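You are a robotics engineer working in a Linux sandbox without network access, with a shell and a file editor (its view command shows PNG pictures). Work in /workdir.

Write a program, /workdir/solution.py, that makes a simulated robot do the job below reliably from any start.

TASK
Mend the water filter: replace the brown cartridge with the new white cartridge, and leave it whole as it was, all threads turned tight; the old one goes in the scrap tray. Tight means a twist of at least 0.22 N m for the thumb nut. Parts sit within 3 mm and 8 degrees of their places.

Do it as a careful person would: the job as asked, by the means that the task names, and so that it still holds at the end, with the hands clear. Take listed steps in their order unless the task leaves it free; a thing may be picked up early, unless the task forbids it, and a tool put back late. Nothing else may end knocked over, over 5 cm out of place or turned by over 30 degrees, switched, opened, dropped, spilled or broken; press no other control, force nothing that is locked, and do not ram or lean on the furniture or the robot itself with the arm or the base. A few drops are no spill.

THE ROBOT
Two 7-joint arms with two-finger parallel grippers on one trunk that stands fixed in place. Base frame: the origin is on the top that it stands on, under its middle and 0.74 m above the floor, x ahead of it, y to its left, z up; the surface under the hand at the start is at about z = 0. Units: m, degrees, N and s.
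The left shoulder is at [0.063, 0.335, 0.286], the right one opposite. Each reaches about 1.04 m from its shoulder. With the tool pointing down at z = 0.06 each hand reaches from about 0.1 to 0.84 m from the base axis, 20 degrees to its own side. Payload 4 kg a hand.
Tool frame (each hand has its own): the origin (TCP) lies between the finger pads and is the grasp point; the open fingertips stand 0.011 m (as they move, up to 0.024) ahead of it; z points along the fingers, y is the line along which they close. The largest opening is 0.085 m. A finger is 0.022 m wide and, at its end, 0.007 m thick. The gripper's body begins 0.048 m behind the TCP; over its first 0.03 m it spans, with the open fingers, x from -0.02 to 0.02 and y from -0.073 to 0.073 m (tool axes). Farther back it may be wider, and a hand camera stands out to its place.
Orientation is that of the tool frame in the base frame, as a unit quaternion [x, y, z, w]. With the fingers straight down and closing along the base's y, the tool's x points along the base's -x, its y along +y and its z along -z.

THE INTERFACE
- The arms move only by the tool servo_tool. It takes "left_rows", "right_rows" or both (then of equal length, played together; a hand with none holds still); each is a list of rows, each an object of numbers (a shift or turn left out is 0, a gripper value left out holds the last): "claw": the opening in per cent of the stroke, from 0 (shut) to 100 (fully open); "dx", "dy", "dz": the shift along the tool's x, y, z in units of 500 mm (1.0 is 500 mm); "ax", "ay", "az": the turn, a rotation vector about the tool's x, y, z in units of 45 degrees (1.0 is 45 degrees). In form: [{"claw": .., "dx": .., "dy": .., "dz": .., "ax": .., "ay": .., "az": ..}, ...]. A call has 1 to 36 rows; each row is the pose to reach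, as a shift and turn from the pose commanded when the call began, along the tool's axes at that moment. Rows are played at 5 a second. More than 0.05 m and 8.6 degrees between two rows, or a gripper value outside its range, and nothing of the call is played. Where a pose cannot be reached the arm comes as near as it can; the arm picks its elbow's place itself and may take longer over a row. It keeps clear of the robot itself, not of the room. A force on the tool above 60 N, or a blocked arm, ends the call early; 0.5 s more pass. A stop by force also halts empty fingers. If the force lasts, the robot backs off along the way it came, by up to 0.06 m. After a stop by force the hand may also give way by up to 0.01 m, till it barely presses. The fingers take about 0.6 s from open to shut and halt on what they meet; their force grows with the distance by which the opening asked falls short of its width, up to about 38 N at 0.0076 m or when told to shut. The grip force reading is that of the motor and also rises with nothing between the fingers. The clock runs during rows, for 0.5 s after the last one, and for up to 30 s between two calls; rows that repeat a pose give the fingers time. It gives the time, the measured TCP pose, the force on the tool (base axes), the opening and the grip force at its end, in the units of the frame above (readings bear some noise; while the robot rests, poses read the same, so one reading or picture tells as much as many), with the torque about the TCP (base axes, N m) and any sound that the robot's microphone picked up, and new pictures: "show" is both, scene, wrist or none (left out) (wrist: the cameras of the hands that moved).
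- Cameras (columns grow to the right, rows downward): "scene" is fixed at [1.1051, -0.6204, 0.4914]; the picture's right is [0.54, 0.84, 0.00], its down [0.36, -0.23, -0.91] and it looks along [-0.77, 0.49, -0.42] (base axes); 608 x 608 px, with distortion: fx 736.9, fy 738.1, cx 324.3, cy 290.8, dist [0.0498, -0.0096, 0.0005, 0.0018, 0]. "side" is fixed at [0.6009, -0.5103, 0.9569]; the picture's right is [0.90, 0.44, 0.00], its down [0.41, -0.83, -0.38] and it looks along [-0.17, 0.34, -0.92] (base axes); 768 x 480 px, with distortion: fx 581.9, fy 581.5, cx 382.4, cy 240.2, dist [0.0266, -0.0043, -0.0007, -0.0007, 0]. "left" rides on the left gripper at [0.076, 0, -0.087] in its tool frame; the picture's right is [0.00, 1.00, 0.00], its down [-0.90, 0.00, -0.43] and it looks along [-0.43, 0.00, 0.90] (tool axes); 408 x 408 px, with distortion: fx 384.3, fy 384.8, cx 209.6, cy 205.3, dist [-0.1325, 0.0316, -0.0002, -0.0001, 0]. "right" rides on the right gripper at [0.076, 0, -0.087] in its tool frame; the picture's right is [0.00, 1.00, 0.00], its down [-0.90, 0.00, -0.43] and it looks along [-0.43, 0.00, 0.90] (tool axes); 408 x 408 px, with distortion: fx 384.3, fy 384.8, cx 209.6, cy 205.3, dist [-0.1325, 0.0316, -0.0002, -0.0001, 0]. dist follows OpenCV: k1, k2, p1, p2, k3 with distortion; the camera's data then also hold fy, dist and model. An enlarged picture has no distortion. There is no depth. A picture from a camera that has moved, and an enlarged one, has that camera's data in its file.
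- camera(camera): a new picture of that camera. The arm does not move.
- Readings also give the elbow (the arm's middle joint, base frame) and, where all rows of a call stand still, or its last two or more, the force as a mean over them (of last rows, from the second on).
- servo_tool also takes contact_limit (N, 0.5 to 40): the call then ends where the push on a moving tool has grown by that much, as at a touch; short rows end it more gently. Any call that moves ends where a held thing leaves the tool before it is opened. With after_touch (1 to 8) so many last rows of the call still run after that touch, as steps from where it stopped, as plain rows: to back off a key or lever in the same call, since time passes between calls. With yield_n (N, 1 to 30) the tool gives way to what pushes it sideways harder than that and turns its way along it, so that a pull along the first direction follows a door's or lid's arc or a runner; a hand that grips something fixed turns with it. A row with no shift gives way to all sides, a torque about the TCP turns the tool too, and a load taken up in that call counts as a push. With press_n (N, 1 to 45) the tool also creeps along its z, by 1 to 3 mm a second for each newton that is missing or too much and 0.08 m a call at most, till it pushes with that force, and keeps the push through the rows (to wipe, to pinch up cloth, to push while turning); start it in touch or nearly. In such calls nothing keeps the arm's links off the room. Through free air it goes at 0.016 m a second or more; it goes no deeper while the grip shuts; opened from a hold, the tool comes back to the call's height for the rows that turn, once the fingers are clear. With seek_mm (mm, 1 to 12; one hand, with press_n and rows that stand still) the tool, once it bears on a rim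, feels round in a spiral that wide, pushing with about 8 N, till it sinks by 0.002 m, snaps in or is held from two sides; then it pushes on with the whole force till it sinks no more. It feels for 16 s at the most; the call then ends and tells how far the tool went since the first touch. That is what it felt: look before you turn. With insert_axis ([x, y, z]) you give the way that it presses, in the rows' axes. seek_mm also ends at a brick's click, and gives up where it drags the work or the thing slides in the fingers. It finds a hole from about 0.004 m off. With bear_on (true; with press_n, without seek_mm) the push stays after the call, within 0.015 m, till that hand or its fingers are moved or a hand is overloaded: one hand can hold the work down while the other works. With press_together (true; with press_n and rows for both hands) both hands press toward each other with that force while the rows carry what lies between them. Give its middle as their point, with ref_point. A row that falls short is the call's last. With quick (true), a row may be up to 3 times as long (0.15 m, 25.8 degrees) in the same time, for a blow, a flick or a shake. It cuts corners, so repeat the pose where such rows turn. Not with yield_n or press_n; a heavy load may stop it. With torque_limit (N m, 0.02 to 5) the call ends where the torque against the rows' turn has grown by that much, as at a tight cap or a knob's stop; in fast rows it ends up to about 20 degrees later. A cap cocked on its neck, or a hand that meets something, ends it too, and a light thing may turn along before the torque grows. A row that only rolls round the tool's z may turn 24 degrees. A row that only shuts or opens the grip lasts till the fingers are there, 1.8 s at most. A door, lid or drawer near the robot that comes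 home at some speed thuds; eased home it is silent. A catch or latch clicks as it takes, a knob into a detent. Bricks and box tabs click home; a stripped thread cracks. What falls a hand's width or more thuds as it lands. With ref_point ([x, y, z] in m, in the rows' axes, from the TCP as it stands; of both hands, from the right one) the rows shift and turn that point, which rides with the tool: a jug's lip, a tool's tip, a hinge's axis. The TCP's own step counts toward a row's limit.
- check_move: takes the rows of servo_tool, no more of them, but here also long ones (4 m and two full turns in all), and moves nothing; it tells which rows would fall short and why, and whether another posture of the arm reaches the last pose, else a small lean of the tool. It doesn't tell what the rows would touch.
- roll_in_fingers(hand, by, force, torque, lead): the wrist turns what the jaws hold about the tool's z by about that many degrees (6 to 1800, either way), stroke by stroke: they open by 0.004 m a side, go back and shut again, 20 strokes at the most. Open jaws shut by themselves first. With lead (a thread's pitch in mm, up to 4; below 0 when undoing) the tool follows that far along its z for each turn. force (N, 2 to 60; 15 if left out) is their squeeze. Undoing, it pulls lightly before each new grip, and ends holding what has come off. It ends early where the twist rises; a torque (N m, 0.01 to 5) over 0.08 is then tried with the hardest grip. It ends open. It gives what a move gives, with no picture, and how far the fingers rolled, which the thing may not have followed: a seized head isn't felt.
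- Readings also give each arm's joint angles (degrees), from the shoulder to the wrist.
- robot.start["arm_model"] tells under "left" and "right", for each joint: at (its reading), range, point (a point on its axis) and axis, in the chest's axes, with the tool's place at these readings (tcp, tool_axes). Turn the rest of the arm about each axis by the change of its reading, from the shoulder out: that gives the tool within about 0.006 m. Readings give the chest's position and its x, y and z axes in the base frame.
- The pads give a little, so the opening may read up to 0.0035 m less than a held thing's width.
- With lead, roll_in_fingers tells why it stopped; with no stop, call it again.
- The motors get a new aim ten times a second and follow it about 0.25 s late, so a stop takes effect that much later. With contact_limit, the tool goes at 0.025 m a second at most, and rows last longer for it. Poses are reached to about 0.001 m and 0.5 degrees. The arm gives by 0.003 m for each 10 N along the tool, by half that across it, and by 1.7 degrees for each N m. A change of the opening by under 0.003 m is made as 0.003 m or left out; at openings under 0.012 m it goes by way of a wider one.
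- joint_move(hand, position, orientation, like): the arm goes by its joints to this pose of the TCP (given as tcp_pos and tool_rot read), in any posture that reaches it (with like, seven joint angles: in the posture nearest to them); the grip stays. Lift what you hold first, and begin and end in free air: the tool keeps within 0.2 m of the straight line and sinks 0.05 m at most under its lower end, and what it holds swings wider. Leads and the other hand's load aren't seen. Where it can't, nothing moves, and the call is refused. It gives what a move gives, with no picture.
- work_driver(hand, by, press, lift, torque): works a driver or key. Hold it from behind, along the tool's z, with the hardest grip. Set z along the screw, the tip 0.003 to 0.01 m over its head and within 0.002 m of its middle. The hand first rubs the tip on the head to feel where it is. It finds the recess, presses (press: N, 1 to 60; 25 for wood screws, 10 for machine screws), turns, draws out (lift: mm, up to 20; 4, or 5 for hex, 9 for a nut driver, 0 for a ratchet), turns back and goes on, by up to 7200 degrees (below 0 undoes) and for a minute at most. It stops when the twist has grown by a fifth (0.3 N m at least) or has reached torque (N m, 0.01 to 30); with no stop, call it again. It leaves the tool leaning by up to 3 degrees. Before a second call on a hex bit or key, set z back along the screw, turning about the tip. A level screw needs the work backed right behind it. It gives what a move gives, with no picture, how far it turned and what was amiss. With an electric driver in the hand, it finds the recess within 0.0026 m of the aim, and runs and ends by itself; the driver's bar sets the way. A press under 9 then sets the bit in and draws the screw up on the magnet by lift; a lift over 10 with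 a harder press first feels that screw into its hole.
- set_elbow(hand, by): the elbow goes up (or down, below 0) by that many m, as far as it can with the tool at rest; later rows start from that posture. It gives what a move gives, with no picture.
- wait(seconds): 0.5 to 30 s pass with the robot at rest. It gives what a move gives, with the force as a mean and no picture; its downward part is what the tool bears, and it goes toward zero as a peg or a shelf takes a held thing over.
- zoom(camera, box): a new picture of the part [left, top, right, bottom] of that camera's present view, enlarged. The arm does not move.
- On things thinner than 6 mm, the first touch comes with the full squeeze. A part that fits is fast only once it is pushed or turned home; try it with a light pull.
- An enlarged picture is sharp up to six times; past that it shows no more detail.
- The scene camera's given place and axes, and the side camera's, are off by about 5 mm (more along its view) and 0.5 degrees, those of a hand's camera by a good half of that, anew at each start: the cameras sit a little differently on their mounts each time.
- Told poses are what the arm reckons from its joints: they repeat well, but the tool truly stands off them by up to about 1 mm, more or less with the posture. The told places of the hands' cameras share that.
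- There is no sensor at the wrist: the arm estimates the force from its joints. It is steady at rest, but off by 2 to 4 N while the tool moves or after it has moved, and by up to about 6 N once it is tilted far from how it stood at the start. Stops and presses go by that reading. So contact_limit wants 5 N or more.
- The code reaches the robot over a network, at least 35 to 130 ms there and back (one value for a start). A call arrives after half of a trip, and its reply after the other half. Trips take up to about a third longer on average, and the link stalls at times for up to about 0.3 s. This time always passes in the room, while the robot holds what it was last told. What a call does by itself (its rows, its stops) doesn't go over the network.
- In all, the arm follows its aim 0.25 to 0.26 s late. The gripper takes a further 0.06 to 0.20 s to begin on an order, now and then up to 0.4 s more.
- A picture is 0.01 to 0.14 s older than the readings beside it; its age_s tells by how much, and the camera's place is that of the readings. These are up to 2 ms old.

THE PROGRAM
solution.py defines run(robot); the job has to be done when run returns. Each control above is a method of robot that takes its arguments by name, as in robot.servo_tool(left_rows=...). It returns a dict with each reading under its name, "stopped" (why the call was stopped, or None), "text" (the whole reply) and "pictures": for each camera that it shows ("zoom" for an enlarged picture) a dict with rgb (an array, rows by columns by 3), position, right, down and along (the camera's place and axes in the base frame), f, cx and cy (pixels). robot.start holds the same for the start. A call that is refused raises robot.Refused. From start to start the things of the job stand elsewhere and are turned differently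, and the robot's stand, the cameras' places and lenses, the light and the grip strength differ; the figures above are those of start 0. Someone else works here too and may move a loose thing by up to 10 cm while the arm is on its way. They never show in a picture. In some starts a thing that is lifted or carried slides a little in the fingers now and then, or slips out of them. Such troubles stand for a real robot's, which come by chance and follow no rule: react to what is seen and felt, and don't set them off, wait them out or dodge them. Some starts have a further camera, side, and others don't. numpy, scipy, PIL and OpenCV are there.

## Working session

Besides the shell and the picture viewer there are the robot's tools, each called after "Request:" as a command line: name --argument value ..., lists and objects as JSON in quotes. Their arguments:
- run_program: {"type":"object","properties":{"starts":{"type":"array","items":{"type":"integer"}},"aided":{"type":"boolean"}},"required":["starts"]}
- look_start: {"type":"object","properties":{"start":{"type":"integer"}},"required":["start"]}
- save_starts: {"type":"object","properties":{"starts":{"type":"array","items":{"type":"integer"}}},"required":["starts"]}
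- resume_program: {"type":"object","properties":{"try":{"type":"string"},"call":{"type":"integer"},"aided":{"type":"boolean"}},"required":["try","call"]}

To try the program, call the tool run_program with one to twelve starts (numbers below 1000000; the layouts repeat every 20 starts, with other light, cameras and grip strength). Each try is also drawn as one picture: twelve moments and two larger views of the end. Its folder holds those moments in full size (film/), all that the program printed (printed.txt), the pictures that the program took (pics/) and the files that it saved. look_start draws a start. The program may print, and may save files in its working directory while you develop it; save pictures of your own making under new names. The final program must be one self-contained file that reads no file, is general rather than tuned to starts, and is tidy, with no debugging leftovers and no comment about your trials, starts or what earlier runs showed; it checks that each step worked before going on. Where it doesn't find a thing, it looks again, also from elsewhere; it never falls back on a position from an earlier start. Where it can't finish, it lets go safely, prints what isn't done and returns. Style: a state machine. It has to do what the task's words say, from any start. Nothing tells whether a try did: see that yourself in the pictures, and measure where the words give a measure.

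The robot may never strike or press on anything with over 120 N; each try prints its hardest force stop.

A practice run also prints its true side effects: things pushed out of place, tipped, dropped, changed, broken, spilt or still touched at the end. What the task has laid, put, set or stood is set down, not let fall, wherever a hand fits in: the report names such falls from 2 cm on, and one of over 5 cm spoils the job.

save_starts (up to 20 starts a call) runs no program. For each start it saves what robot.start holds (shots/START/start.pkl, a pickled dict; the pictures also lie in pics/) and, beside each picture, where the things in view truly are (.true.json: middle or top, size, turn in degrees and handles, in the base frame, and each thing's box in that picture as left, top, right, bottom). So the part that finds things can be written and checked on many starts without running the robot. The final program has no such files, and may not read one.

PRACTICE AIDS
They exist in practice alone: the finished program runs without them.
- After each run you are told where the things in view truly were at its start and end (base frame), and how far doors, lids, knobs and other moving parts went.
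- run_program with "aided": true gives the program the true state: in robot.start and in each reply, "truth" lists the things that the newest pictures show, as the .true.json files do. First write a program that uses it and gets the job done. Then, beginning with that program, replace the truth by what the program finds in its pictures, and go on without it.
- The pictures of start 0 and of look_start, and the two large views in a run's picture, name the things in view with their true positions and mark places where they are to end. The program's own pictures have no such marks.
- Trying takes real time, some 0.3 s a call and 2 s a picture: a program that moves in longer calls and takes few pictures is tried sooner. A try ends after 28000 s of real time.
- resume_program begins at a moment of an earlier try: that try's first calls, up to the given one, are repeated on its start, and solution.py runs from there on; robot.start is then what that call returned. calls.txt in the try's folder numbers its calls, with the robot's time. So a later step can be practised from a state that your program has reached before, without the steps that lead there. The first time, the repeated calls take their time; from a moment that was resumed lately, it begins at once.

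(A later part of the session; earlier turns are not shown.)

```bash
cd /workdir && cat src/c_arm.py src/d_table.py
```

```text
# ------------------------------------------------------------------ the arm

SHOULDER = np.array([0.06, -0.33, 0.286])
WRIST_BEHIND_TCP = 0.31
REACH = (0.25, 0.718)           # of the wrist, from the shoulder
STROKE = 0.085
IDLE_PLACE = np.array([0.45, 0.3, 0.42])


class Setback(Exception):
    """A step did not go as meant."""


def hand_axes(yaw, tilt=0.0):
    """The tool pointing down with its camera toward `yaw`; `tilt` leans the fingers that way."""
    return turn(UP, yaw) @ turn([0, 1, 0], -tilt) @ np.diag([1.0, -1.0, -1.0])


def outward(point):
    return bearing(point - SHOULDER)


def wrist_from_shoulder(tcp, axes):
    return tcp - WRIST_BEHIND_TCP * axes[:, 2] - SHOULDER


def within_reach(tcp, axes):
    return REACH[0] < np.linalg.norm(wrist_from_shoulder(tcp, axes)) < REACH[1]


def drawn_into_reach(tcp, axes):
    """The nearest place at the same height that is not too far away for the arm."""
    wrist = wrist_from_shoulder(tcp, axes)
    spare = np.sqrt(max(REACH[1] ** 2 - wrist[2] ** 2, 0)) - np.linalg.norm(wrist[:2])
    return tcp + min(spare, 0) * unit(on_table(wrist))


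def wrapped(degrees):
    return (degrees + 180) % 360 - 180


def row(shift=(0, 0, 0), spin=(0, 0, 0), gap=None):
    """A row of servo_tool from a shift (m) and turn (degrees) in the tool's axes, and an opening (m)."""
    values = dict(zip(("dx", "dy", "dz", "ax", "ay", "az"), [*np.divide(shift, 0.5), *np.divide(spin, 45)]))
    if gap is not None:
        values["claw"] = np.clip(100 * gap / STROKE, 0, 100)
    return {key: float(value) for key, value in values.items()}


class Arm:
    """One arm. `tcp` and `axes` are the pose that it was last told to take."""

    def __init__(self, robot, side):
        self.robot, self.side, self.reply = robot, side, robot.start
        self.tcp, self.axes = self.measured()

    def read(self, name):
        return np.array(self.reply[f"{self.side}_{name}"])

    def measured(self):
        return self.read("tcp_pos"), Rotation.from_quat(self.read("tool_rot")).as_matrix()

    @property
    def gap(self):
        return float(self.read("grip_width"))

    def play(self, rows, **options):
        """Play rows and follow the pose. Returns why they were stopped, if they were."""
        self.reply = self.robot.servo_tool(**{f"{self.side}_rows": rows}, **options)
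        last = np.array(list(rows[-1].values()))
        self.tcp = self.tcp + self.axes @ last[:3] * 0.5
        self.axes = self.axes @ Rotation.from_rotvec(last[3:6] * 45, degrees=True).as_matrix()
        if self.reply["stopped"] or np.linalg.norm(self.tcp - self.read("tcp_pos")) > 0.008:
            self.tcp, self.axes = self.measured()
        return self.reply["stopped"]

    def rows_through(self, poses, gap=None):
        return [row(self.axes.T @ (tcp - self.tcp), Rotation.from_matrix(self.axes.T @ axes).as_rotvec(degrees=True),
                    gap) for tcp, axes in poses]

    def rows_to(self, tcp, axes, step, gap=None):
        spin = Rotation.from_matrix(self.axes.T @ axes).as_rotvec(degrees=True)
        count = int(np.clip(np.ceil(max(np.linalg.norm(tcp - self.tcp) / step, np.linalg.norm(spin) / 7)), 1, 34))
        return [row(self.axes.T @ (tcp - self.tcp) * i / count, spin * i / count, gap) for i in range(1, count + 1)]

    def can_follow(self, poses):
        return "every row is in reach" in self.robot.check_move(**{f"{self.side}_rows": self.rows_through(poses)})["text"]

    def move(self, tcp, axes=None, step=0.035, gap=None, rest=False):
        """Go straight to a pose through free air; with `rest`, come fully to rest there."""
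        rows = self.rows_to(tcp, self.axes if axes is None else axes, step, gap)
        stopped = self.play(rows + rows[-1:] * (2 if rest else 0))
        if stopped:
            raise Setback(stopped)

    def align(self, tcp, axes):
        """Go to a pose, and correct what the readings then lack of it."""
        self.move(tcp, axes, step=0.015, rest=True)
        for _ in range(2):
            at, facing = self.measured()
            if np.linalg.norm(at - tcp) < 0.0004 and Rotation.from_matrix(facing.T @ axes).magnitude() < 0.005:
                break
            self.tcp, self.axes = at, facing
            self.move(tcp, axes, rest=True)

    def feel(self, tcp, step=0.002, limit=6):
        """Go slowly toward a point and stop at a touch. Tells whether there was one."""
        stopped = self.play(self.rows_to(tcp, self.axes, step), contact_limit=limit)
        if stopped and "as much as was asked" not in stopped:
            raise Setback(stopped)
        return bool(stopped)

    def set_gap(self, gap):
        self.play([row(gap=gap)])

    def roll(self, degrees, rate=20, gap=None, **options):
        """Turn about the tool's z, counter-clockwise from above; first set the opening, if one is given."""
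        count = int(np.ceil(abs(degrees) / rate))
        rows = [row(spin=(0, 0, -degrees * i / count), gap=gap) for i in range(gap is None, count + 1)]
        return self.play(rows, **options)

    def swing_joints(self, tcp, axes, like):
        self.reply = self.robot.joint_move(hand=self.side, position=tcp.tolist(), like=[float(q) for q in like],
                                           orientation=Rotation.from_matrix(axes).as_quat().tolist())
        self.tcp, self.axes = self.measured()
        if self.reply["stopped"]:
            raise Setback(self.reply["stopped"])

    def unwind(self, tcp, axes):
        """Go to a pose by the joints, with the elbow up and the wrist in the middle of its range."""
        self.swing_joints(tcp, axes, [outward(tcp), 20, 0, 90, 0, 60, wrapped(bearing(axes[:, 0]) - outward(tcp))])

    def roll_wrist(self, degrees):
        """Turn the last joint alone (counter-clockwise from above, with the tool pointing down)."""
        like = self.read("joint angles") + [0, 0, 0, 0, 0, 0, degrees]
        self.swing_joints(self.tcp, turn(UP, degrees) @ self.axes, like)


class Eye:
    """The camera on an arm's hand."""

    def __init__(self, arm):
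        self.arm, self.mount, self.wood_tint = arm, np.zeros(6), None
        self.lens = arm.robot.start["pictures"][arm.side]
        told, (tcp, axes) = Camera(self.lens, self.mount), arm.measured()
        self.offset, self.attitude = axes.T @ (told.eye - tcp), axes.T @ told.axes

    def camera_at(self, tcp, axes):
        right, down, along = (axes @ self.attitude).T
        place = dict(position=tcp + axes @ self.offset, right=right, down=down, along=along)
        return Camera({**self.lens, **place}, self.mount)

    def viewpoint(self, point, distance, axes):
        """Where the TCP is when the camera looks at a point from that distance."""
        return point - axes @ (self.offset + distance * self.attitude[:, 2])

    def look(self, point=None, radius=None, load=None):
        """A picture; enlarged to `radius` (m) round `point` if given. `load` is (part, pose in the tool)."""
        camera, size = self.camera_at(self.arm.tcp, self.arm.axes), self.lens["rgb"].shape[0]
        half = size / 2 if point is None else max(radius * camera.pixels_per_metre(point), size / 10)
        if half < 0.45 * size:
            centre = np.clip(camera.project(point), half, size - half)
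            box = [int(value) for value in (*(centre - half), *(centre + half))]
            data = self.arm.robot.zoom(camera=self.arm.side, box=box)["pictures"]["zoom"]
        else:
            data = self.arm.robot.camera(camera=self.arm.side)["pictures"][self.arm.side]
        told = Camera(data, np.zeros(6))
        axes = told.axes @ self.attitude.T
        tcp = told.eye - axes @ self.offset
        load = load and (load[0], from_tool(load[1], tcp, axes))
        return View(data, self.mount, (tcp, axes, self.arm.gap), load, self.wood_tint)


# ------------------------------------------------------------------ the table, and ways to take and put things

SLANTS = (0, 20, 30, 60, -30, 90, -90, 150, -120)


class Table:
    """A map of the table top: where bare wood, the red tray and upright paper have been seen."""
    CELL = 0.004

    def __init__(self):
        xs, ys = np.arange(0.04, 1.04, self.CELL), np.arange(-0.56, 0.24, self.CELL)
        self.grid = np.stack(np.meshgrid(xs, ys, 0.0, indexing="ij"), -1)[:, :, 0]
        self.maps = {name: np.zeros(self.grid.shape[:2], bool) for name in ("wood", "tray", "paper")}

    def note(self, view, replace=False):
        """Add what a picture shows; with `replace`, in place of what was known there."""
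        points = self.grid.reshape(-1, 3)
        for name, image, levels in (("wood", view.plain_wood, [0]), ("paper", view.colours["paper"], [0]),
                                    ("tray", view.colours["red"], [TRAY_FLOOR, TRAY_RIM])):
            seen = np.all([view.sees(points + z * UP) for z in levels], 0)
            shown = np.all([view.sample(image, view.project(points + z * UP)) > 0.5 for z in levels], 0)
            known = self.maps[name].reshape(-1)
            known[seen] = shown[seen] if replace else shown[seen] | known[seen]

    def depth_in(self, region):
        """For each cell, how far inside a region it lies."""
        framed = np.pad(region, 1).astype(np.uint8)
        return cv2.distanceTransform(framed, cv2.DIST_L2, 5)[1:-1, 1:-1] * self.CELL

    def grown(self, region, by):
        return cv2.distanceTransform((~region).astype(np.uint8), cv2.DIST_L2, 5) * self.CELL <= by

    def at(self, values, points):
        cells = np.round((points[..., :2] - self.grid[0, 0, :2]) / self.CELL).astype(int)
        cells = np.clip(cells, 0, np.array(values.shape) - 1)
        return values[cells[..., 0], cells[..., 1]]

    def distance_to(self, start, end=None):
        """For each cell, its distance from a point, or from a line between two, seen from above."""
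        offset = self.grid - on_table(start)
        line = np.zeros(3) if end is None else on_table(end - start)
        share = np.clip(offset @ line / max(line @ line, 1e-9), 0, 1)
        return np.linalg.norm(offset - share[..., None] * line, axis=-1)

    def largest(self, region):
        count, labels = cv2.connectedComponents(region.astype(np.uint8))
        return region if count < 2 else labels == 1 + np.bincount(labels[region] - 1).argmax()

    def extent(self):
        """The table top, with what stands in the midst of it."""
        wood = self.grown(self.largest(self.depth_in(self.maps["wood"]) > 0.012), 0.012)
        return wood | self.grown(self.maps["tray"], 0.02) | ~self.grown(~self.grown(wood, 0.1), 0.1)

    def heights(self, site, things):
        """How high things stand: the leaflet, the tray, the filter and the loose parts (part, pose)."""
        beyond = ~self.extent()
        paper = self.grown(self.depth_in(self.maps["paper"] & beyond) > 0.008, 0.06)
        heights = np.where(paper, np.minimum(1.6 * self.depth_in(beyond), LEAFLET_TOP), 0.0)
        blocks = [(self.grown(self.maps["tray"], 0.006), TRAY_RIM)]
        if site is not None:
            blocks += [(self.distance_to(site) < SPOUT_REACH, SPOUT_TOP),
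                       (self.distance_to(site) < HOUSING.radius + 0.008, ROD_TOP + NUT.height)]
        for part, pose in things:
            blocks.append((self.distance_to(pose.foot, pose.foot + part.height * pose.axis) < part.radius + 0.008,
                           middle(part, pose)[2] + depth_below_middle(part, pose.axis)))
        for region, top in blocks:
            heights[region] = np.maximum(heights[region], top)
        return heights


def hand_points(gap):
    """Points that fill the fingers, their links, the wrist and the cameras, in the tool's axes."""
    boxes = [((-0.011, 0.011), sorted((side * gap / 2, side * (gap / 2 + 0.008))), (-0.015, fingertip(0)))
             for side in (-1, 1)]
    boxes += [((-0.02, 0.02), (-gap / 2 - 0.03, gap / 2 + 0.03), (-0.08, -0.025)),
              ((-0.045, 0.045), (-0.045, 0.045), (-0.35, -0.08)),
              ((0.045, 0.1), (-0.03, 0.03), (-0.18, -0.075))]
    return np.array([point for box in boxes for point in itertools.product(
        *(np.linspace(low, high, int((high - low) / 0.022) + 2) for low, high in box))])


def open_gap(part):
    return min(2 * part.radius + 0.018, STROKE)


def stand_off(axes):
    """The way from a grasp back to where the hand stops and looks."""
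    return 0.02 * UP - 0.05 * axes[:, 2]


def grasp_tcp(part, pose, axes):
    """Where the TCP goes to take a part across its axis, with the fingertips clear of what it stands on."""
    sin, _, cos = axes.T @ pose.axis * [1, 1, -1]
    beyond = min(part.radius - 0.008, 0.012)
    inset = min(0.016, (part.height - part.neck) / 2)
    corner = beyond * abs(cos) + 0.011 * abs(sin) + 0.002
    if cos > 0.2:
        height = max(part.height - inset, part.neck + corner)
    elif cos < -0.2:
        height = min(part.neck + inset, part.height - corner)
    else:
        height = (part.neck + part.height) / 2
    return pose.foot + height * pose.axis + (beyond - fingertip(2 * part.radius)) * axes[:, 2]


class Option(NamedTuple):
    cost: float
    tcp: np.ndarray
    axes: np.ndarray


def awkwardness(tcp, axes):
    """What it costs to turn and lean the hand away from its easiest attitude."""
    return (0.002 * abs(wrapped(bearing(axes[:, 0]) - outward(tcp))) + 0.003 * angle_between(axes[:, 2], -UP)
            + 0.5 * abs(axes[2, 1]))


def grasp_options(part, pose):
    """Ways to take a resting part, each with the cost of the regrasps that it leaves to do."""
    ends = [pose] + [Pose(pose.foot + part.height * pose.axis, -pose.axis)] * part.reversible
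    fingers = hand_points(open_gap(part) - 0.006)
    for end, slant, spin in itertools.product(ends, SLANTS, range(0, 360, 10)):
        closing = turn(end.axis, spin) @ unit(np.cross(end.axis, heading(outward(end.foot)))
                                              if abs(end.axis[2]) > 0.7 else np.cross(end.axis, UP))
        axes = np.column_stack([np.cross(end.axis, closing), closing, -end.axis]) @ turn([0, 1, 0], slant)
        if axes[2, 2] > -0.49 or axes[2, 0] < -0.51 or abs(axes[2, 1]) > 0.43:
            continue
        tcp = grasp_tcp(part, end, axes)
        lack = (underside(part, end) + 0.0019 - (tcp + fingers @ axes.T)[:, 2].min()) / -axes[2, 2]
        if lack < min(part.radius - 0.012, 0.008):
            regrasps = 0 if slant == 0 else 1 if abs(slant) <= 60 else 2
            yield Option(regrasps + awkwardness(tcp, axes), tcp - max(lack, 0) * axes[:, 2], axes)


def slant_of(held):
    """The angle, about the closing line, between a held part's axis and the hand's."""
    return np.degrees(np.arctan2(held.axis[0], -held.axis[2]))


def squared(axes, held, axis):
    """The hand's attitude nearest to `axes` that points a held part along `axis`."""
    now = axes @ held.axis
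    return turn(unit(np.cross(now, axis)), angle_between(now, axis)) @ axes


def placing_options(part, held, spots, upright_only):
    """Ways to set a held part down: upright if the grasp allows it, else lying. `spots` are (cost, place)."""
    slant = slant_of(held)
    ways = [(0, slant, True), (0.5, slant - 8, True)] if upright_only else \
           [(0, slant, True), (2, wrapped(slant - 90), False), (2, wrapped(slant + 90), False)]
    for (spot_cost, spot), (way_cost, tilt, upright), yaw in itertools.product(spots, ways, range(-120, 121, 30)):
        if not -42 < tilt < 72:
            continue
        axes = hand_axes(outward(spot) + yaw, tilt)
        axis = axes @ held.axis
        axis = axis if upright else unit(on_table(axis))
        axes = squared(axes, held, UP if upright and way_cost == 0 else axis)
        tcp = resting(part, spot, axes @ held.axis).foot - axes @ held.foot
        yield Option(spot_cost + way_cost + awkwardness(tcp, axes), tcp, axes)
```

```bash
cd /workdir && cat src/e_job.py src/z_log.py dev.py
```

```text
# ------------------------------------------------------------------ the job

AS_FOUND = [OLD, COLLAR, HOUSING, NUT]
MENDED = [NEW, COLLAR, HOUSING, NUT]
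THREAD = 0.008                  # how far the nut rises before it is free
NUT_STROKE = 120                # degrees; a whole number of the nut's flats
TIGHT = 0.38                    # N m; well over the twist asked for, and too little to turn the base
MOST_SETBACKS = 25

# Where the hand camera looks, from how far and with what tilt of the tool. The first two cover the table.
SURVEY = (((0.72, -0.17), 0.55, 50), ((0.42, -0.18), 0.5, 0), ((0.45, -0.18), 0.55, 55), ((0.72, -0.17), 0.42, 15),
          ((0.27, -0.16), 0.42, 0), ((0.55, -0.3), 0.45, 5), ((0.85, -0.1), 0.5, 55))


class State(Enum):
    SURVEY = auto()
    CALIBRATE = auto()
    CHOOSE = auto()
    UNSCREW = auto()
    TAKE_OFF = auto()
    FIND = auto()
    FETCH = auto()
    PARK = auto()
    DISCARD = auto()
    FIT = auto()
    SCREW_DOWN = auto()
    TIGHTEN = auto()
    INSPECT = auto()
    RECOVER = auto()
    GIVE_UP = auto()
    END = auto()


def note(*words):
    pass


class Job:
    """What is known of the work, and one method for each state; each returns the next state."""

    def __init__(self, robot):
        self.robot = robot
        self.arm = Arm(robot, "right")
        self.eye = Eye(self.arm)
        self.table = Table()
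        self.site = None                # where the filter's axis meets the table
        self.stack = list(AS_FOUND)     # the parts on the rod, from the bottom up
        self.loose = {NEW: None}        # the pose of each part off the rod, or None if it has to be looked for
        self.held = None                # the part in the hand and its pose in the tool's axes
        self.nut_rise = 0.0             # how far the nut stands over its seat
        self.calibrated = self.discarded = self.tight = False
        self.setbacks = 0

    # -------------------------------------------------------------- moving about

    def obstacles(self, but=None):
        return self.table.heights(self.site, [(p, pose) for p, pose in self.loose.items() if pose and p != but])

    def hang(self, axes):
        """How far the hand and its load reach under the TCP."""
        lowest = (hand_points(self.arm.gap) @ axes.T)[:, 2].min()
        if self.held:
            lowest = min(lowest, underside(self.held[0], from_tool(self.held[1], np.zeros(3), axes)))
        return -lowest

    def route(self, tcp, axes):
        """Up, across over everything on the way, and down to a pose."""
        start, attitude = self.arm.tcp, self.arm.axes
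        turning = np.degrees(Rotation.from_matrix(attitude.T @ axes).magnitude())
        near = self.table.distance_to(start, tcp) < (0.05 if turning < 30 else 0.12)
        level = self.obstacles()[near].max(initial=0) + max(self.hang(attitude), self.hang(axes)) + 0.015
        over = [(drawn_into_reach(on_table(point) + max(point[2], level) * UP, facing), facing)
                for point, facing in ((start, attitude), (tcp, axes))]
        return over + [(tcp, axes)]

    def travel(self, tcp, axes, gap=None):
        if np.linalg.norm(tcp - self.arm.tcp) > 0.02 or angle_between(axes[:, 0], self.arm.axes[:, 0]) > 15:
            for point, facing in self.route(tcp, axes)[:-1]:
                if min(np.linalg.norm(point - self.arm.tcp), np.linalg.norm(point - tcp)) > 0.002:
                    self.arm.move(point, facing, gap=gap)
        self.arm.move(tcp, axes, gap=gap, rest=True)

    def best(self, options, gap, but=None):
        """The cheapest option that the arm reaches and that keeps the hand off other things."""
        heights, hand, rated = self.obstacles(but), hand_points(gap), []
        for cost, tcp, axes in options:
            if within_reach(tcp, axes) and within_reach(tcp + stand_off(axes), axes):
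                points = tcp + hand @ axes.T
                overlap = np.maximum(self.table.at(heights, points) - points[:, 2], 0)
                rated.append(Option(cost + 30 * overlap.max() + 2 * overlap.sum(), tcp, axes))
        for option in sorted(rated, key=lambda option: option.cost)[:25]:
            _, tcp, axes = option
            if self.arm.can_follow(self.route(tcp + stand_off(axes), axes) + [(tcp, axes)]):
                note("option", round(option.cost, 2), tcp.round(3), "yaw", round(bearing(axes[:, 0])), "z", axes[:, 2].round(2))
                return option
        raise Setback("no way to reach there")

    # -------------------------------------------------------------- looking

    def look(self, point=None, radius=None):
        return self.eye.look(point, radius, self.held)

    def survey_views(self, order=None):
        """Pictures of the table from one viewpoint after the other, entered in the map."""
        for index in order or range(len(SURVEY)):
            place, distance, tilt = SURVEY[index]
            axes = hand_axes(outward(on_table(place)), tilt)
            self.travel(self.eye.viewpoint(on_table(place), distance, axes), axes, None if self.held else STROKE)
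            view = self.look()
            self.table.note(view)
            yield view

    def map_table(self):
        self.table = Table()
        return list(self.survey_views((0, 1)))

    def places(self, part, centre=None, radius=1.0):
        """Where a part may rest: on the table, away from the other parts, or on the filter's base."""
        region = self.table.extent()
        if centre is not None:
            region = (region | (self.table.distance_to(centre) < 0.02)) & (self.table.distance_to(centre) < radius)
        for other, pose in self.loose.items():
            if pose and other != part:
                region &= self.table.distance_to(middle(other, pose)) > other.radius + 0.005
        levels = np.full(region.shape, 0.003)
        if part in self.loose and self.site is not None:
            region &= self.table.distance_to(self.site) > HOUSING.radius + 0.005
            levels[self.table.distance_to(self.site) < BASE_RADIUS] = BASE_TOP
        return self.table.grid[region] + levels[region][:, None] * UP

    def search(self, part, views):
        """Find a part, or the filter, in the wide pictures as they are taken; enlargements confirm it."""
        for view in views:
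            for guess in detect(view, part, self.places(part), part in self.loose)[:3]:
                if guess.score > 0.4:
                    centre = middle(part, guess.pose)
                    fit = self.nearby(self.look(centre, part.height / 2 + 0.04), part, centre, 0.03)
                    note("search", part.name, centre.round(3), f"{guess.edges:.2f} {guess.colour:.2f}", fit and f"{fit.edges:.2f}")
                    if fit:
                        return fit.pose
        raise Setback(f"the {part.name} is not to be seen")

    def nearby(self, view, part, centre, radius):
        """The best fit of a part within `radius` of a place, if it is a good one."""
        fits = detect(view, part, self.places(part, centre, radius), part in self.loose)[:3]
        if part in self.loose:
            fits = [fit_loose(view, part, fit.pose) for fit in fits]
        return max((fit for fit in fits if fit.good), key=lambda fit: fit.score, default=None)

    def sight_filter(self, stack=None):
        """Look for the filter from where the hand is, and update its site. Tells how far it was off."""
        body = assembly(stack or self.stack, self.nut_rise)
        view = self.look(self.site + 0.09 * UP, 0.07)
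        fit = fit_resting(view, body.shape, Pose(self.site, UP), 0.006, 0.0004)
        note("filter", len(stack or self.stack), (fit.pose.foot * 1000).round(1), f"{fit.edges:.2f} {fit.colour:.2f}")
        if not fit.good:
            fit = self.nearby(self.look(), body, self.site, 0.13)
        if not fit:
            self.site = None
            raise Setback("the filter is not where it was")
        shift, self.site = np.linalg.norm(on_table(fit.pose.foot) - self.site), on_table(fit.pose.foot)
        return shift

    def over_filter(self, height, yaw=0, gap=None):
        """Bring the empty hand to that height over the rod, wherever the filter now stands."""
        for _ in range(3):
            self.travel(self.site + height * UP, hand_axes(outward(self.site) + yaw), gap)
            if self.sight_filter() < 0.008:
                return
        raise Setback("the filter keeps moving")

    def on_rod(self, part):
        """Whether a part is seen on top of the stack."""
        self.travel(self.site + 0.2 * UP, hand_axes(outward(self.site)), STROKE)
        rise = self.nut_rise if part == NUT else 0.0
        shape = tuple(d._replace(edges=d.edges.replace("b", "")) for d in part.shape if d.face)
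        fit = fit_outline([self.look(self.site + 0.11 * UP, 0.05)], shape,
                          lambda shift: Pose(self.site + (part.seat + rise) * UP + shift, UP), [0.002] * 3, 0.004)
        note("on rod", part.name, (fit.values * 1000).round(1), f"{fit.edges:.2f} {fit.colour:.2f}")
        return fit.good and np.linalg.norm(fit.values) < 0.006

    # -------------------------------------------------------------- holding

    def gripping(self, part):
        return -0.005 < self.arm.gap - 2 * part.radius < 0.003

    def take(self, part, pose, tcp, axes):
        """Lower the open hand to a grasp, and shut it on the part."""
        self.arm.align(tcp + 0.6 * stand_off(axes), axes)
        if self.arm.feel(tcp, step=0.004, limit=7) and np.linalg.norm(self.arm.tcp - tcp) > 0.007:
            raise Setback(f"the hand met something on its way to the {part.name}")
        if not self.arm.reply["stopped"]:
            self.arm.align(tcp, axes)
        self.arm.set_gap(0)
        if not self.gripping(part):
            raise Setback(f"the fingers missed the {part.name}")
        foot, axis = to_tool(pose, *self.arm.measured())
        if part.reversible and axis[2] > 0.1:
            foot, axis = foot + part.height * axis, -axis
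        self.held = (part, Pose(foot * [1, 0, 1], unit(axis * [1, 0, 1])))

    def check_hold(self):
        """See how the part now sits in the fingers."""
        part, pose = self.held
        if not self.gripping(part):
            raise Setback(f"the {part.name} has left the fingers")
        centre = middle(part, from_tool(pose, self.arm.tcp, self.arm.axes))
        fit = fit_held(self.eye.look(centre, max(0.032, 0.62 * part.height)), part, pose)
        note("hold", part.name, (fit.pose.foot * 1000).round(1), f"slant {slant_of(fit.pose):.1f} was", (pose.foot * 1000).round(1), f"{slant_of(pose):.1f}", f"{fit.edges:.2f} {fit.colour:.2f}")
        if fit.good:
            self.held = (part, fit.pose)
        return fit.good

    def held_squarely(self):
        """Whether the grasp will do to thread the part over the rod."""
        part, pose = self.held
        top = pose.foot + part.height * pose.axis
        return abs(slant_of(pose)) < (4 if part == NUT else 12) and abs(top[0]) < (0.003 if part == NUT else 0.008)

    def let_go(self):
        part, self.held = self.held[0], None
        self.arm.set_gap(open_gap(part))
        self.arm.move(self.arm.tcp + stand_off(self.arm.axes), step=0.012, rest=True)

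    def put_down(self, spots, level, upright_only):
        """Set the held part down on one of the places that `spots()` rates, after a fresh look at it."""
        for _ in range(5):
            part, held = self.held
            places = [(cost, place + level * UP) for cost, place in spots()]
            _, tcp, axes = self.best(placing_options(part, held, places, upright_only), open_gap(part))
            spot = middle(part, from_tool(held, tcp, axes))
            self.travel(drawn_into_reach(tcp + stand_off(axes), axes), axes)
            self.table.note(self.look(), replace=True)
            if len(spots(at=spot)):
                break
        else:
            raise Setback(f"no free place for the {part.name}")
        self.check_hold()
        pose = from_tool(self.held[1], tcp, axes)
        if upright_only is False or abs(pose.axis[2]) < 0.98:
            lying = abs(pose.axis[2]) < 0.6
            axes = squared(axes, self.held[1], unit(on_table(pose.axis)) if lying else UP) if not upright_only else axes
        pose = resting(part, on_table(spot) + level * UP, axes @ self.held[1].axis)
        tcp = pose.foot - axes @ self.held[1].foot
        self.arm.move(tcp + 0.016 * UP, axes, step=0.015)
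        if not self.arm.feel(tcp - 0.012 * UP):
            raise Setback(f"nothing bore the {part.name}")
        note("touch", ((self.arm.tcp - tcp) * 1000).round(1))
        if self.arm.tcp[2] > tcp[2] + 0.013:
            raise Setback(f"something is in the way of the {part.name}")
        self.loose[part] = resting(part, on_table(spot) + level * UP,
                                   UP if pose.axis[2] > 0.6 else unit(on_table(pose.axis)))
        self.let_go()

    def best_spots(self, merit, at=None):
        """The best places on a map of merits, a few centimetres apart; with `at`, that place if it has merit."""
        if at is not None:
            return [(0, at)] if np.isfinite(self.table.at(merit, at)) else []
        spots = []
        while len(spots) < 12 and np.isfinite(merit).any():
            cell = np.unravel_index(merit.argmax(), merit.shape)
            spots.append((-merit[cell], self.table.grid[cell]))
            merit = np.where(self.table.distance_to(spots[-1][1]) < self.spacing, -np.inf, merit)
        return spots

    def table_spots(self, at=None):
        """Bare wood near the filter, with room for the hand all round."""
        bare = self.table.grown(self.table.depth_in(self.table.maps["wood"]) > 0.006, 0.01)
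        room = self.table.depth_in(bare & (self.obstacles() == 0))
        merit = 12 * np.minimum(room, 0.085) - 1.5 * self.table.distance_to(self.site)
        self.spacing = 0.05
        return self.best_spots(np.where(room > (0.04 if at is None else 0.03), merit, -np.inf), at)

    def tray_spots(self, at=None):
        room = self.table.depth_in(self.table.maps["tray"])
        self.spacing = 0.012
        return self.best_spots(np.where(room > (0.033 if at is None else 0.029), 20 * room, -np.inf), at)

    def in_tray(self, part, pose):
        tray = ~self.table.grown(~self.table.grown(self.table.largest(self.table.maps["tray"]), 0.05), 0.05)
        return bool(self.table.at(tray, middle(part, pose))) and underside(part, pose) < TRAY_RIM / 2

    # -------------------------------------------------------------- the nut

    def nut_grasp(self):
        """The nut's pose on the rod, and where the TCP goes to take it."""
        pose = Pose(self.site + (NUT.seat + self.nut_rise) * UP, UP)
        return pose, grasp_tcp(NUT, pose, hand_axes(0))

    def go_to_nut(self, yaw):
        """Bring the open fingers round the nut, turned by `yaw` from their easiest attitude."""
        self.over_filter(0.19, yaw, open_gap(NUT))
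        pose, tcp = self.nut_grasp()
        self.take(NUT, pose, tcp, hand_axes(outward(self.site) + yaw))
< truncated lines 295-325 >
... * UP)
                idle.move(IDLE_PLACE)
                axes = hand_axes(0, SURVEY[0][2])
                self.arm.unwind(self.eye.viewpoint(on_table(SURVEY[0][0]), SURVEY[0][1], axes), axes)
        views = self.map_table()
        self.eye.wood_tint = float(np.mean([view.wood_tint for view in views]))
        body = assembly(self.stack, self.nut_rise)
        self.site = on_table(self.search(body, itertools.chain(views[1:], self.survey_views((2, 0, 3, 4, 5)))).foot)
        return State.CHOOSE if self.calibrated else State.CALIBRATE

    def calibrate(self):
        """Find how the camera really sits on the hand, from pictures of the filter at three rolls of the wrist."""
        self.travel(self.site + 0.27 * UP, hand_axes(outward(self.site)))
        self.sight_filter()
        self.over_filter(0.27)
        views = [self.look(self.site + 0.07 * UP, 0.09)]
        self.arm.move(self.site + 0.19 * UP, rest=True)
        for degrees in (0, 115, -230):
            if degrees:
                self.arm.roll_wrist(degrees)
                self.arm.move(self.arm.tcp, rest=True)
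            views.append(self.look(self.site + NUT.seat * UP, 0.05))
        self.arm.roll_wrist(115)
        fit = fit_mount(views, assembly(self.stack).shape, self.site)
        note("mount", (fit.pose.foot * 1000).round(1), (fit.values[3:6] * 1000).round(1), np.degrees(fit.values[6:]).round(2), f"{fit.edges:.2f}")
        if fit.edges < 0.65:
            raise Setback("the pictures of the filter do not agree")
        self.eye.mount, self.site, self.calibrated = fit.values[3:], on_table(fit.pose.foot), True
        return State.CHOOSE

    def wanted(self):
        """The part that has to go on the rod next, if any."""
        if OLD not in self.stack and self.discarded and len(self.stack) < len(MENDED):
            return MENDED[len(self.stack)]
        return None

    def choose(self):
        if self.site is None:
            return State.SURVEY
        if not self.calibrated:
            return State.CALIBRATE
        if self.held:
            if self.held_squarely() and self.held[0] in (OLD, self.wanted()):
                return State.DISCARD if self.held[0] == OLD else State.FIT
            return State.PARK
        if None in self.loose.values():
            return State.FIND
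        if OLD in self.stack:
            return State.UNSCREW if NUT in self.stack else State.TAKE_OFF
        if self.stack != MENDED:
            return State.FETCH
        return State.INSPECT if self.tight else State.SCREW_DOWN

    def unscrew(self):
        """Turn the nut off the rod, stroke by stroke, and lift it away."""
        self.go_to_nut(-NUT_STROKE / 2)
        if self.nut_rise == 0:
            self.arm.move(self.arm.tcp - 0.002 * UP)
        for _ in range(36):
            if self.arm.roll(NUT_STROKE):
                raise Setback(self.arm.reply["stopped"])
            if self.nut_rise > 0.8 * THREAD and not self.nut_is_fast():
                break
            self.regrip_nut(NUT_STROKE)
        else:
            raise Setback("the thumb nut does not come off")
        self.held = (NUT, Pose(np.array([0, 0, self.arm.tcp[2] - self.nut_grasp()[0].foot[2]]), -UP))
        return self.lift_off()

    def take_off(self):
        """Take the top part of the stack and draw it off the rod."""
        part = self.stack[-1]
        self.over_filter(0.18, gap=open_gap(part))
        pose, axes = Pose(self.site + part.seat * UP, UP), hand_axes(outward(self.site))
        self.take(part, pose, grasp_tcp(part, pose, axes), axes)
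        return self.lift_off()

    def lift_off(self):
        part, pose = self.held
        self.stack.pop()
        clear = on_table(self.arm.tcp) + (ROD_TOP + 0.015 + pose.foot[2]) * UP
        if self.arm.feel(self.arm.tcp + 0.008 * UP, limit=9):
            self.stack.append(part)
            self.held = None
            raise Setback(f"the {part.name} is still fast")
        self.arm.move(clear, step=0.012, rest=True)
        self.check_hold()
        return State.CHOOSE

    def find(self):
        """Look for a part whose place is not known: on the rod, then all over the table."""
        part = next(part for part, pose in self.loose.items() if pose is None)
        if part.seat >= sum(p.height for p in self.stack[:1]) and (part != NEW or self.discarded) and part not in self.stack:
            if self.could_be_on_rod(part) and self.on_rod(part):
                self.stack.append(part)
                del self.loose[part]
                return State.CHOOSE
        self.loose[part] = self.search(part, self.survey_views())
        if part == OLD:
            self.map_table()
            self.discarded = self.in_tray(OLD, self.loose[OLD])
        return State.CHOOSE

    def could_be_on_rod(self, part):
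        return part in (AS_FOUND[len(self.stack):][:1] + [self.wanted()])

    def fetch(self):
        """Take up the part that is needed next, after a last look at it from close by."""
        part = self.wanted() or OLD
        for _ in range(4):
            pose = self.loose[part]
            _, tcp, axes = self.best(grasp_options(part, pose), open_gap(part), but=part)
            self.travel(tcp + stand_off(axes), axes, open_gap(part))
            fit = fit_loose(self.look(middle(part, pose), part.height / 2 + 0.03), part, pose)
            note("loose", part.name, (middle(part, fit.pose) * 1000).round(1), fit.pose.axis.round(2), f"{fit.edges:.2f} {fit.colour:.2f}")
            if not fit.good:
                fit = self.nearby(self.look(), part, middle(part, pose), 0.13)
            self.loose[part] = fit and fit.pose
            if not fit:
                return State.CHOOSE
            if (np.linalg.norm(middle(part, fit.pose) - middle(part, pose)) < 0.012
                    and angle_between(fit.pose.axis, pose.axis) < 8):
                break
        else:
            raise Setback(f"the {part.name} keeps moving")
        _, tcp, axes = min(grasp_options(part, fit.pose),
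                           key=lambda option: Rotation.from_matrix(option.axes.T @ axes).magnitude())
        self.take(part, fit.pose, tcp, axes)
        del self.loose[part]
        self.arm.move(drawn_into_reach(self.arm.tcp + 0.025 * UP, axes), step=0.01, rest=True)
        self.check_hold()
        return State.CHOOSE

    def park(self):
        self.put_down(self.table_spots, 0.0, upright_only=False)
        return State.CHOOSE

    def discard(self):
        self.put_down(self.tray_spots, TRAY_FLOOR, upright_only=True)
        self.discarded = True
        return State.CHOOSE

    def fit(self):
        """Thread the held part over the rod and lower it to its seat."""
        part = self.held[0]

        def hand_for(height, back=0.0):
            axes = squared(hand_axes(outward(self.site)), self.held[1], UP)
            foot = self.site + height * UP - back * heading(outward(self.site))
            return foot - axes @ self.held[1].foot, axes

        for _ in range(3):
            self.travel(*hand_for(ROD_TOP + 0.016, back=part.radius + 0.014))
            if self.sight_filter() < 0.008:
                break
        else:
            raise Setback("the filter keeps moving")
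        tip = fit_outline([self.look(self.site + ROD_TOP * UP, 0.02)], ROD_TIP,
                          lambda shift: Pose(self.site + shift, UP), [0.002, 0.002, 0.0002], 0.002)
        note("tip", (tip.values * 1000).round(1), f"{tip.edges:.2f}")
        if tip.good:
            self.site = on_table(tip.pose.foot)
        if not self.check_hold() or not self.held_squarely():
            return State.PARK
        self.arm.move(*hand_for(ROD_TOP + 0.012))
        self.arm.align(*hand_for(ROD_TOP + 0.005))
        entry = ROD_TOP - part.shape[0].low * (part == HOUSING)
        seat = part.seat + THREAD * (part == NUT)
        for height, step in ((entry + 0.004, 0.004), (entry - 0.006, 0.0015), (seat + 0.005, 0.004), (seat - 0.008, 0.0015)):
            tcp = hand_for(height)[0]
            if tcp[2] < self.arm.tcp[2] - 0.002 and self.arm.feel(tcp, step):
                break
        over_seat = from_tool(self.held[1], *self.arm.measured()).foot[2] - seat
        note("seat", part.name, round(over_seat * 1000, 1), self.arm.read("contact_force"), bool(self.arm.reply["stopped"]))
        if over_seat > 0.003:
            raise Setback(f"the {part.name} did not go down to its seat")
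        self.stack.append(part)
        if part == NUT:
            return self.start_nut()
        self.let_go()
        if not self.on_rod(part):
            self.stack.pop()
            self.loose[part] = None
        return State.CHOOSE

    def start_nut(self):
        """Turn the nut, which has just been set on the rod, about its own axis till its thread has caught."""
        pivot = from_tool(self.held[1], self.arm.tcp, self.arm.axes).foot
        self.nut_rise, self.held = THREAD, None
        for degrees in (100, -200):
            swings = [turn(UP, a) for a in np.linspace(0, degrees, 26)[1:]]
            self.arm.play(self.arm.rows_through([(pivot + s @ (self.arm.tcp - pivot), s @ self.arm.axes) for s in swings]))
            note("start", degrees, self.arm.read("tcp_pos"), self.arm.read("contact_force"), self.arm.reply["stopped"])
        self.nut_is_fast()
        self.arm.set_gap(open_gap(NUT))
        self.arm.move(self.arm.tcp + stand_off(self.arm.axes), step=0.012, rest=True)
        return State.CHOOSE

    def screw_down(self):
        """Run the nut down, stroke by stroke, till it bears on the housing."""
        self.go_to_nut(NUT_STROKE / 2)
        for stroke in range(30):
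            if self.arm.roll(-NUT_STROKE, rate=12, torque_limit=0.25):
                note("torque stop", stroke, round(self.nut_rise * 1000, 1), self.arm.reply["stopped"])
                return State.TIGHTEN
            if stroke < 4:
                self.nut_is_fast()
            self.regrip_nut(-NUT_STROKE)
        raise Setback("the thumb nut does not run down")

    def tighten(self):
        reply = self.robot.roll_in_fingers(hand="right", by=40, force=38, torque=TIGHT, lead=1000 * PITCH)
        self.arm.reply = reply
        self.arm.tcp, self.arm.axes = self.arm.measured()
        note("tighten", reply["stopped"], reply.get("fingers rolled"))
        self.tight = "torque asked for" in (reply["stopped"] or "")
        self.nut_rise = 0.0
        self.arm.set_gap(open_gap(NUT))
        self.arm.move(self.arm.tcp + stand_off(self.arm.axes), step=0.012, rest=True)
        return State.CHOOSE

    def inspect(self):
        self.over_filter(0.2, gap=STROKE)
        self.on_rod(NUT)
        self.arm.move(self.arm.tcp + 0.1 * UP)
        print("Done: the new cartridge is in, the nut is tight and the old cartridge stands in the scrap tray.")
        return State.END

    def recover(self):
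        """Free the hand, or note that its load is gone, and rise clear of everything."""
        if self.held and not self.gripping(self.held[0]):
            self.loose[self.held[0]], self.held = None, None
        if not self.held and self.arm.gap > 0.01:
            self.arm.set_gap(self.arm.gap + 0.012)
        rise = max(0.03, 0.16 + self.hang(self.arm.axes) - self.arm.tcp[2]) if self.arm.tcp[2] < 0.3 else 0.0
        self.arm.move(drawn_into_reach(self.arm.tcp + rise * UP, self.arm.axes), step=0.012, rest=True)
        return State.CHOOSE

    def give_up(self):
        print("Not done.")
        return State.END


def run(robot):
    job, state = Job(robot), State.SURVEY
    while state is not State.END:
        try:
            if state is not State.CHOOSE:
                note(f"[{job.arm.reply['time']:.0f}]", state.name)
            state = getattr(job, state.name.lower())()
        except (Setback, robot.Refused) as trouble:
            print(f"Setback in {state.name}: {trouble}")
            job.setbacks += 1
            state = State.RECOVER if job.setbacks < MOST_SETBACKS else State.GIVE_UP


# ---- development hooks (not part of the final program)
import pickle, traceback
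LOG = []
NOTE = {}
_look = Eye.look
def _logged_look(self, point=None, radius=None, load=None):
    v = _look(self, point, radius, load)
    names = [f.name for f in traceback.extract_stack()[-4:-1]]
    data = {k: x for k, x in v.data.items() if k != 'rgb'}
    data['png'] = cv2.imencode('.png', np.asarray(v.data['rgb']))[1]
    with open('log.pkl', 'ab') as f:
        pickle.dump(dict(tag='/'.join(names), pic=data, hand=v.hand, mount=self.mount.copy(), tint=self.wood_tint, time=self.arm.reply['time'],
                    load=v.load and (v.load[0].name, tuple(v.load[1])), point=point, truth=NOTE.get('truth')), f)
    LOG.append(1)
    return v
Eye.look = _logged_look
class _Spy:
    def __init__(self, robot): self._r = robot
    def __getattr__(self, name):
        f = getattr(self._r, name)
        if not callable(f) or name == 'Refused': return f
        def g(**k):
            r = f(**k)
            if r.get('truth'): NOTE['truth'] = r['truth']
            if r.get('time') is not None: NOTE['time'] = r['time']
            return r
        return g
_run = run
def run(robot):
    _run(_Spy(robot))


def note(*words):
    with open('notes.txt', 'a') as f:
        print(*words, f'#{len(LOG)}', file=f)
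_print = print
def print(*words, **k):
    if 'file' not in k: note(*words)
    _print(*words, **k)
MOST_SETBACKS = 6
import pickle,json,glob,time,os,sys
exec(''.join(open(f).read() for f in sorted(glob.glob('src/[a-x]_*.py'))))
np.set_printoptions(precision=2,suppress=True,linewidth=170)
PARTS={p.name:p for p in (OLD,NEW,COLLAR,HOUSING,NUT)}
def draw(view,shape,pose,im=None,col=(0,255,0)):
    im=bgr(view) if im is None else im
    for p in view.edges(shape,pose)[1]: cv2.circle(im,(int(p[0]*8),int(p[1]*8)),5,col,-1,cv2.LINE_AA,3)
    return im
def bgr(view): return np.asarray(view.data['rgb'])[:,:,::-1].copy()
def label(im,t): cv2.putText(im,str(t),(5,25),0,0.8,(0,0,255),2); return im
def sheet(ims,cols,size,out='pics/m.png'):
    ims=[cv2.resize(i,(size,size),interpolation=cv2.INTER_AREA) for i in ims]
    while len(ims)%cols: ims.append(np.zeros_like(ims[0]))
    cv2.imwrite(out,np.vstack([np.hstack(ims[i:i+cols]) for i in range(0,len(ims),cols)]))
def load(s):
    d=pickle.load(open(f'shots/{s}/start.pkl','rb')); T={}
    for f in glob.glob(f'shots/{s}/pics/*.true.json'):
        for t in json.load(open(f))['things']: T.setdefault(t['name'],t)
    return d,T
def log(run):
    L=[]
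    with open(sorted(glob.glob(f'runs/*{run}/log.pkl'))[-1],'rb') as f:
        while True:
            try: L.append(pickle.load(f))
            except EOFError: return L
def view(l,mount=None):
    d=dict(l['pic']); d['rgb']=cv2.imdecode(d['png'],1)
    return View(d,l['mount'] if mount is None else mount,l['hand'],l['load'] and (PARTS[l['load'][0]],Pose(*l['load'][1])),l['tint'])
def true(l,name):
    for t in l['truth'] or []:
        if t['name']==name: return t
```

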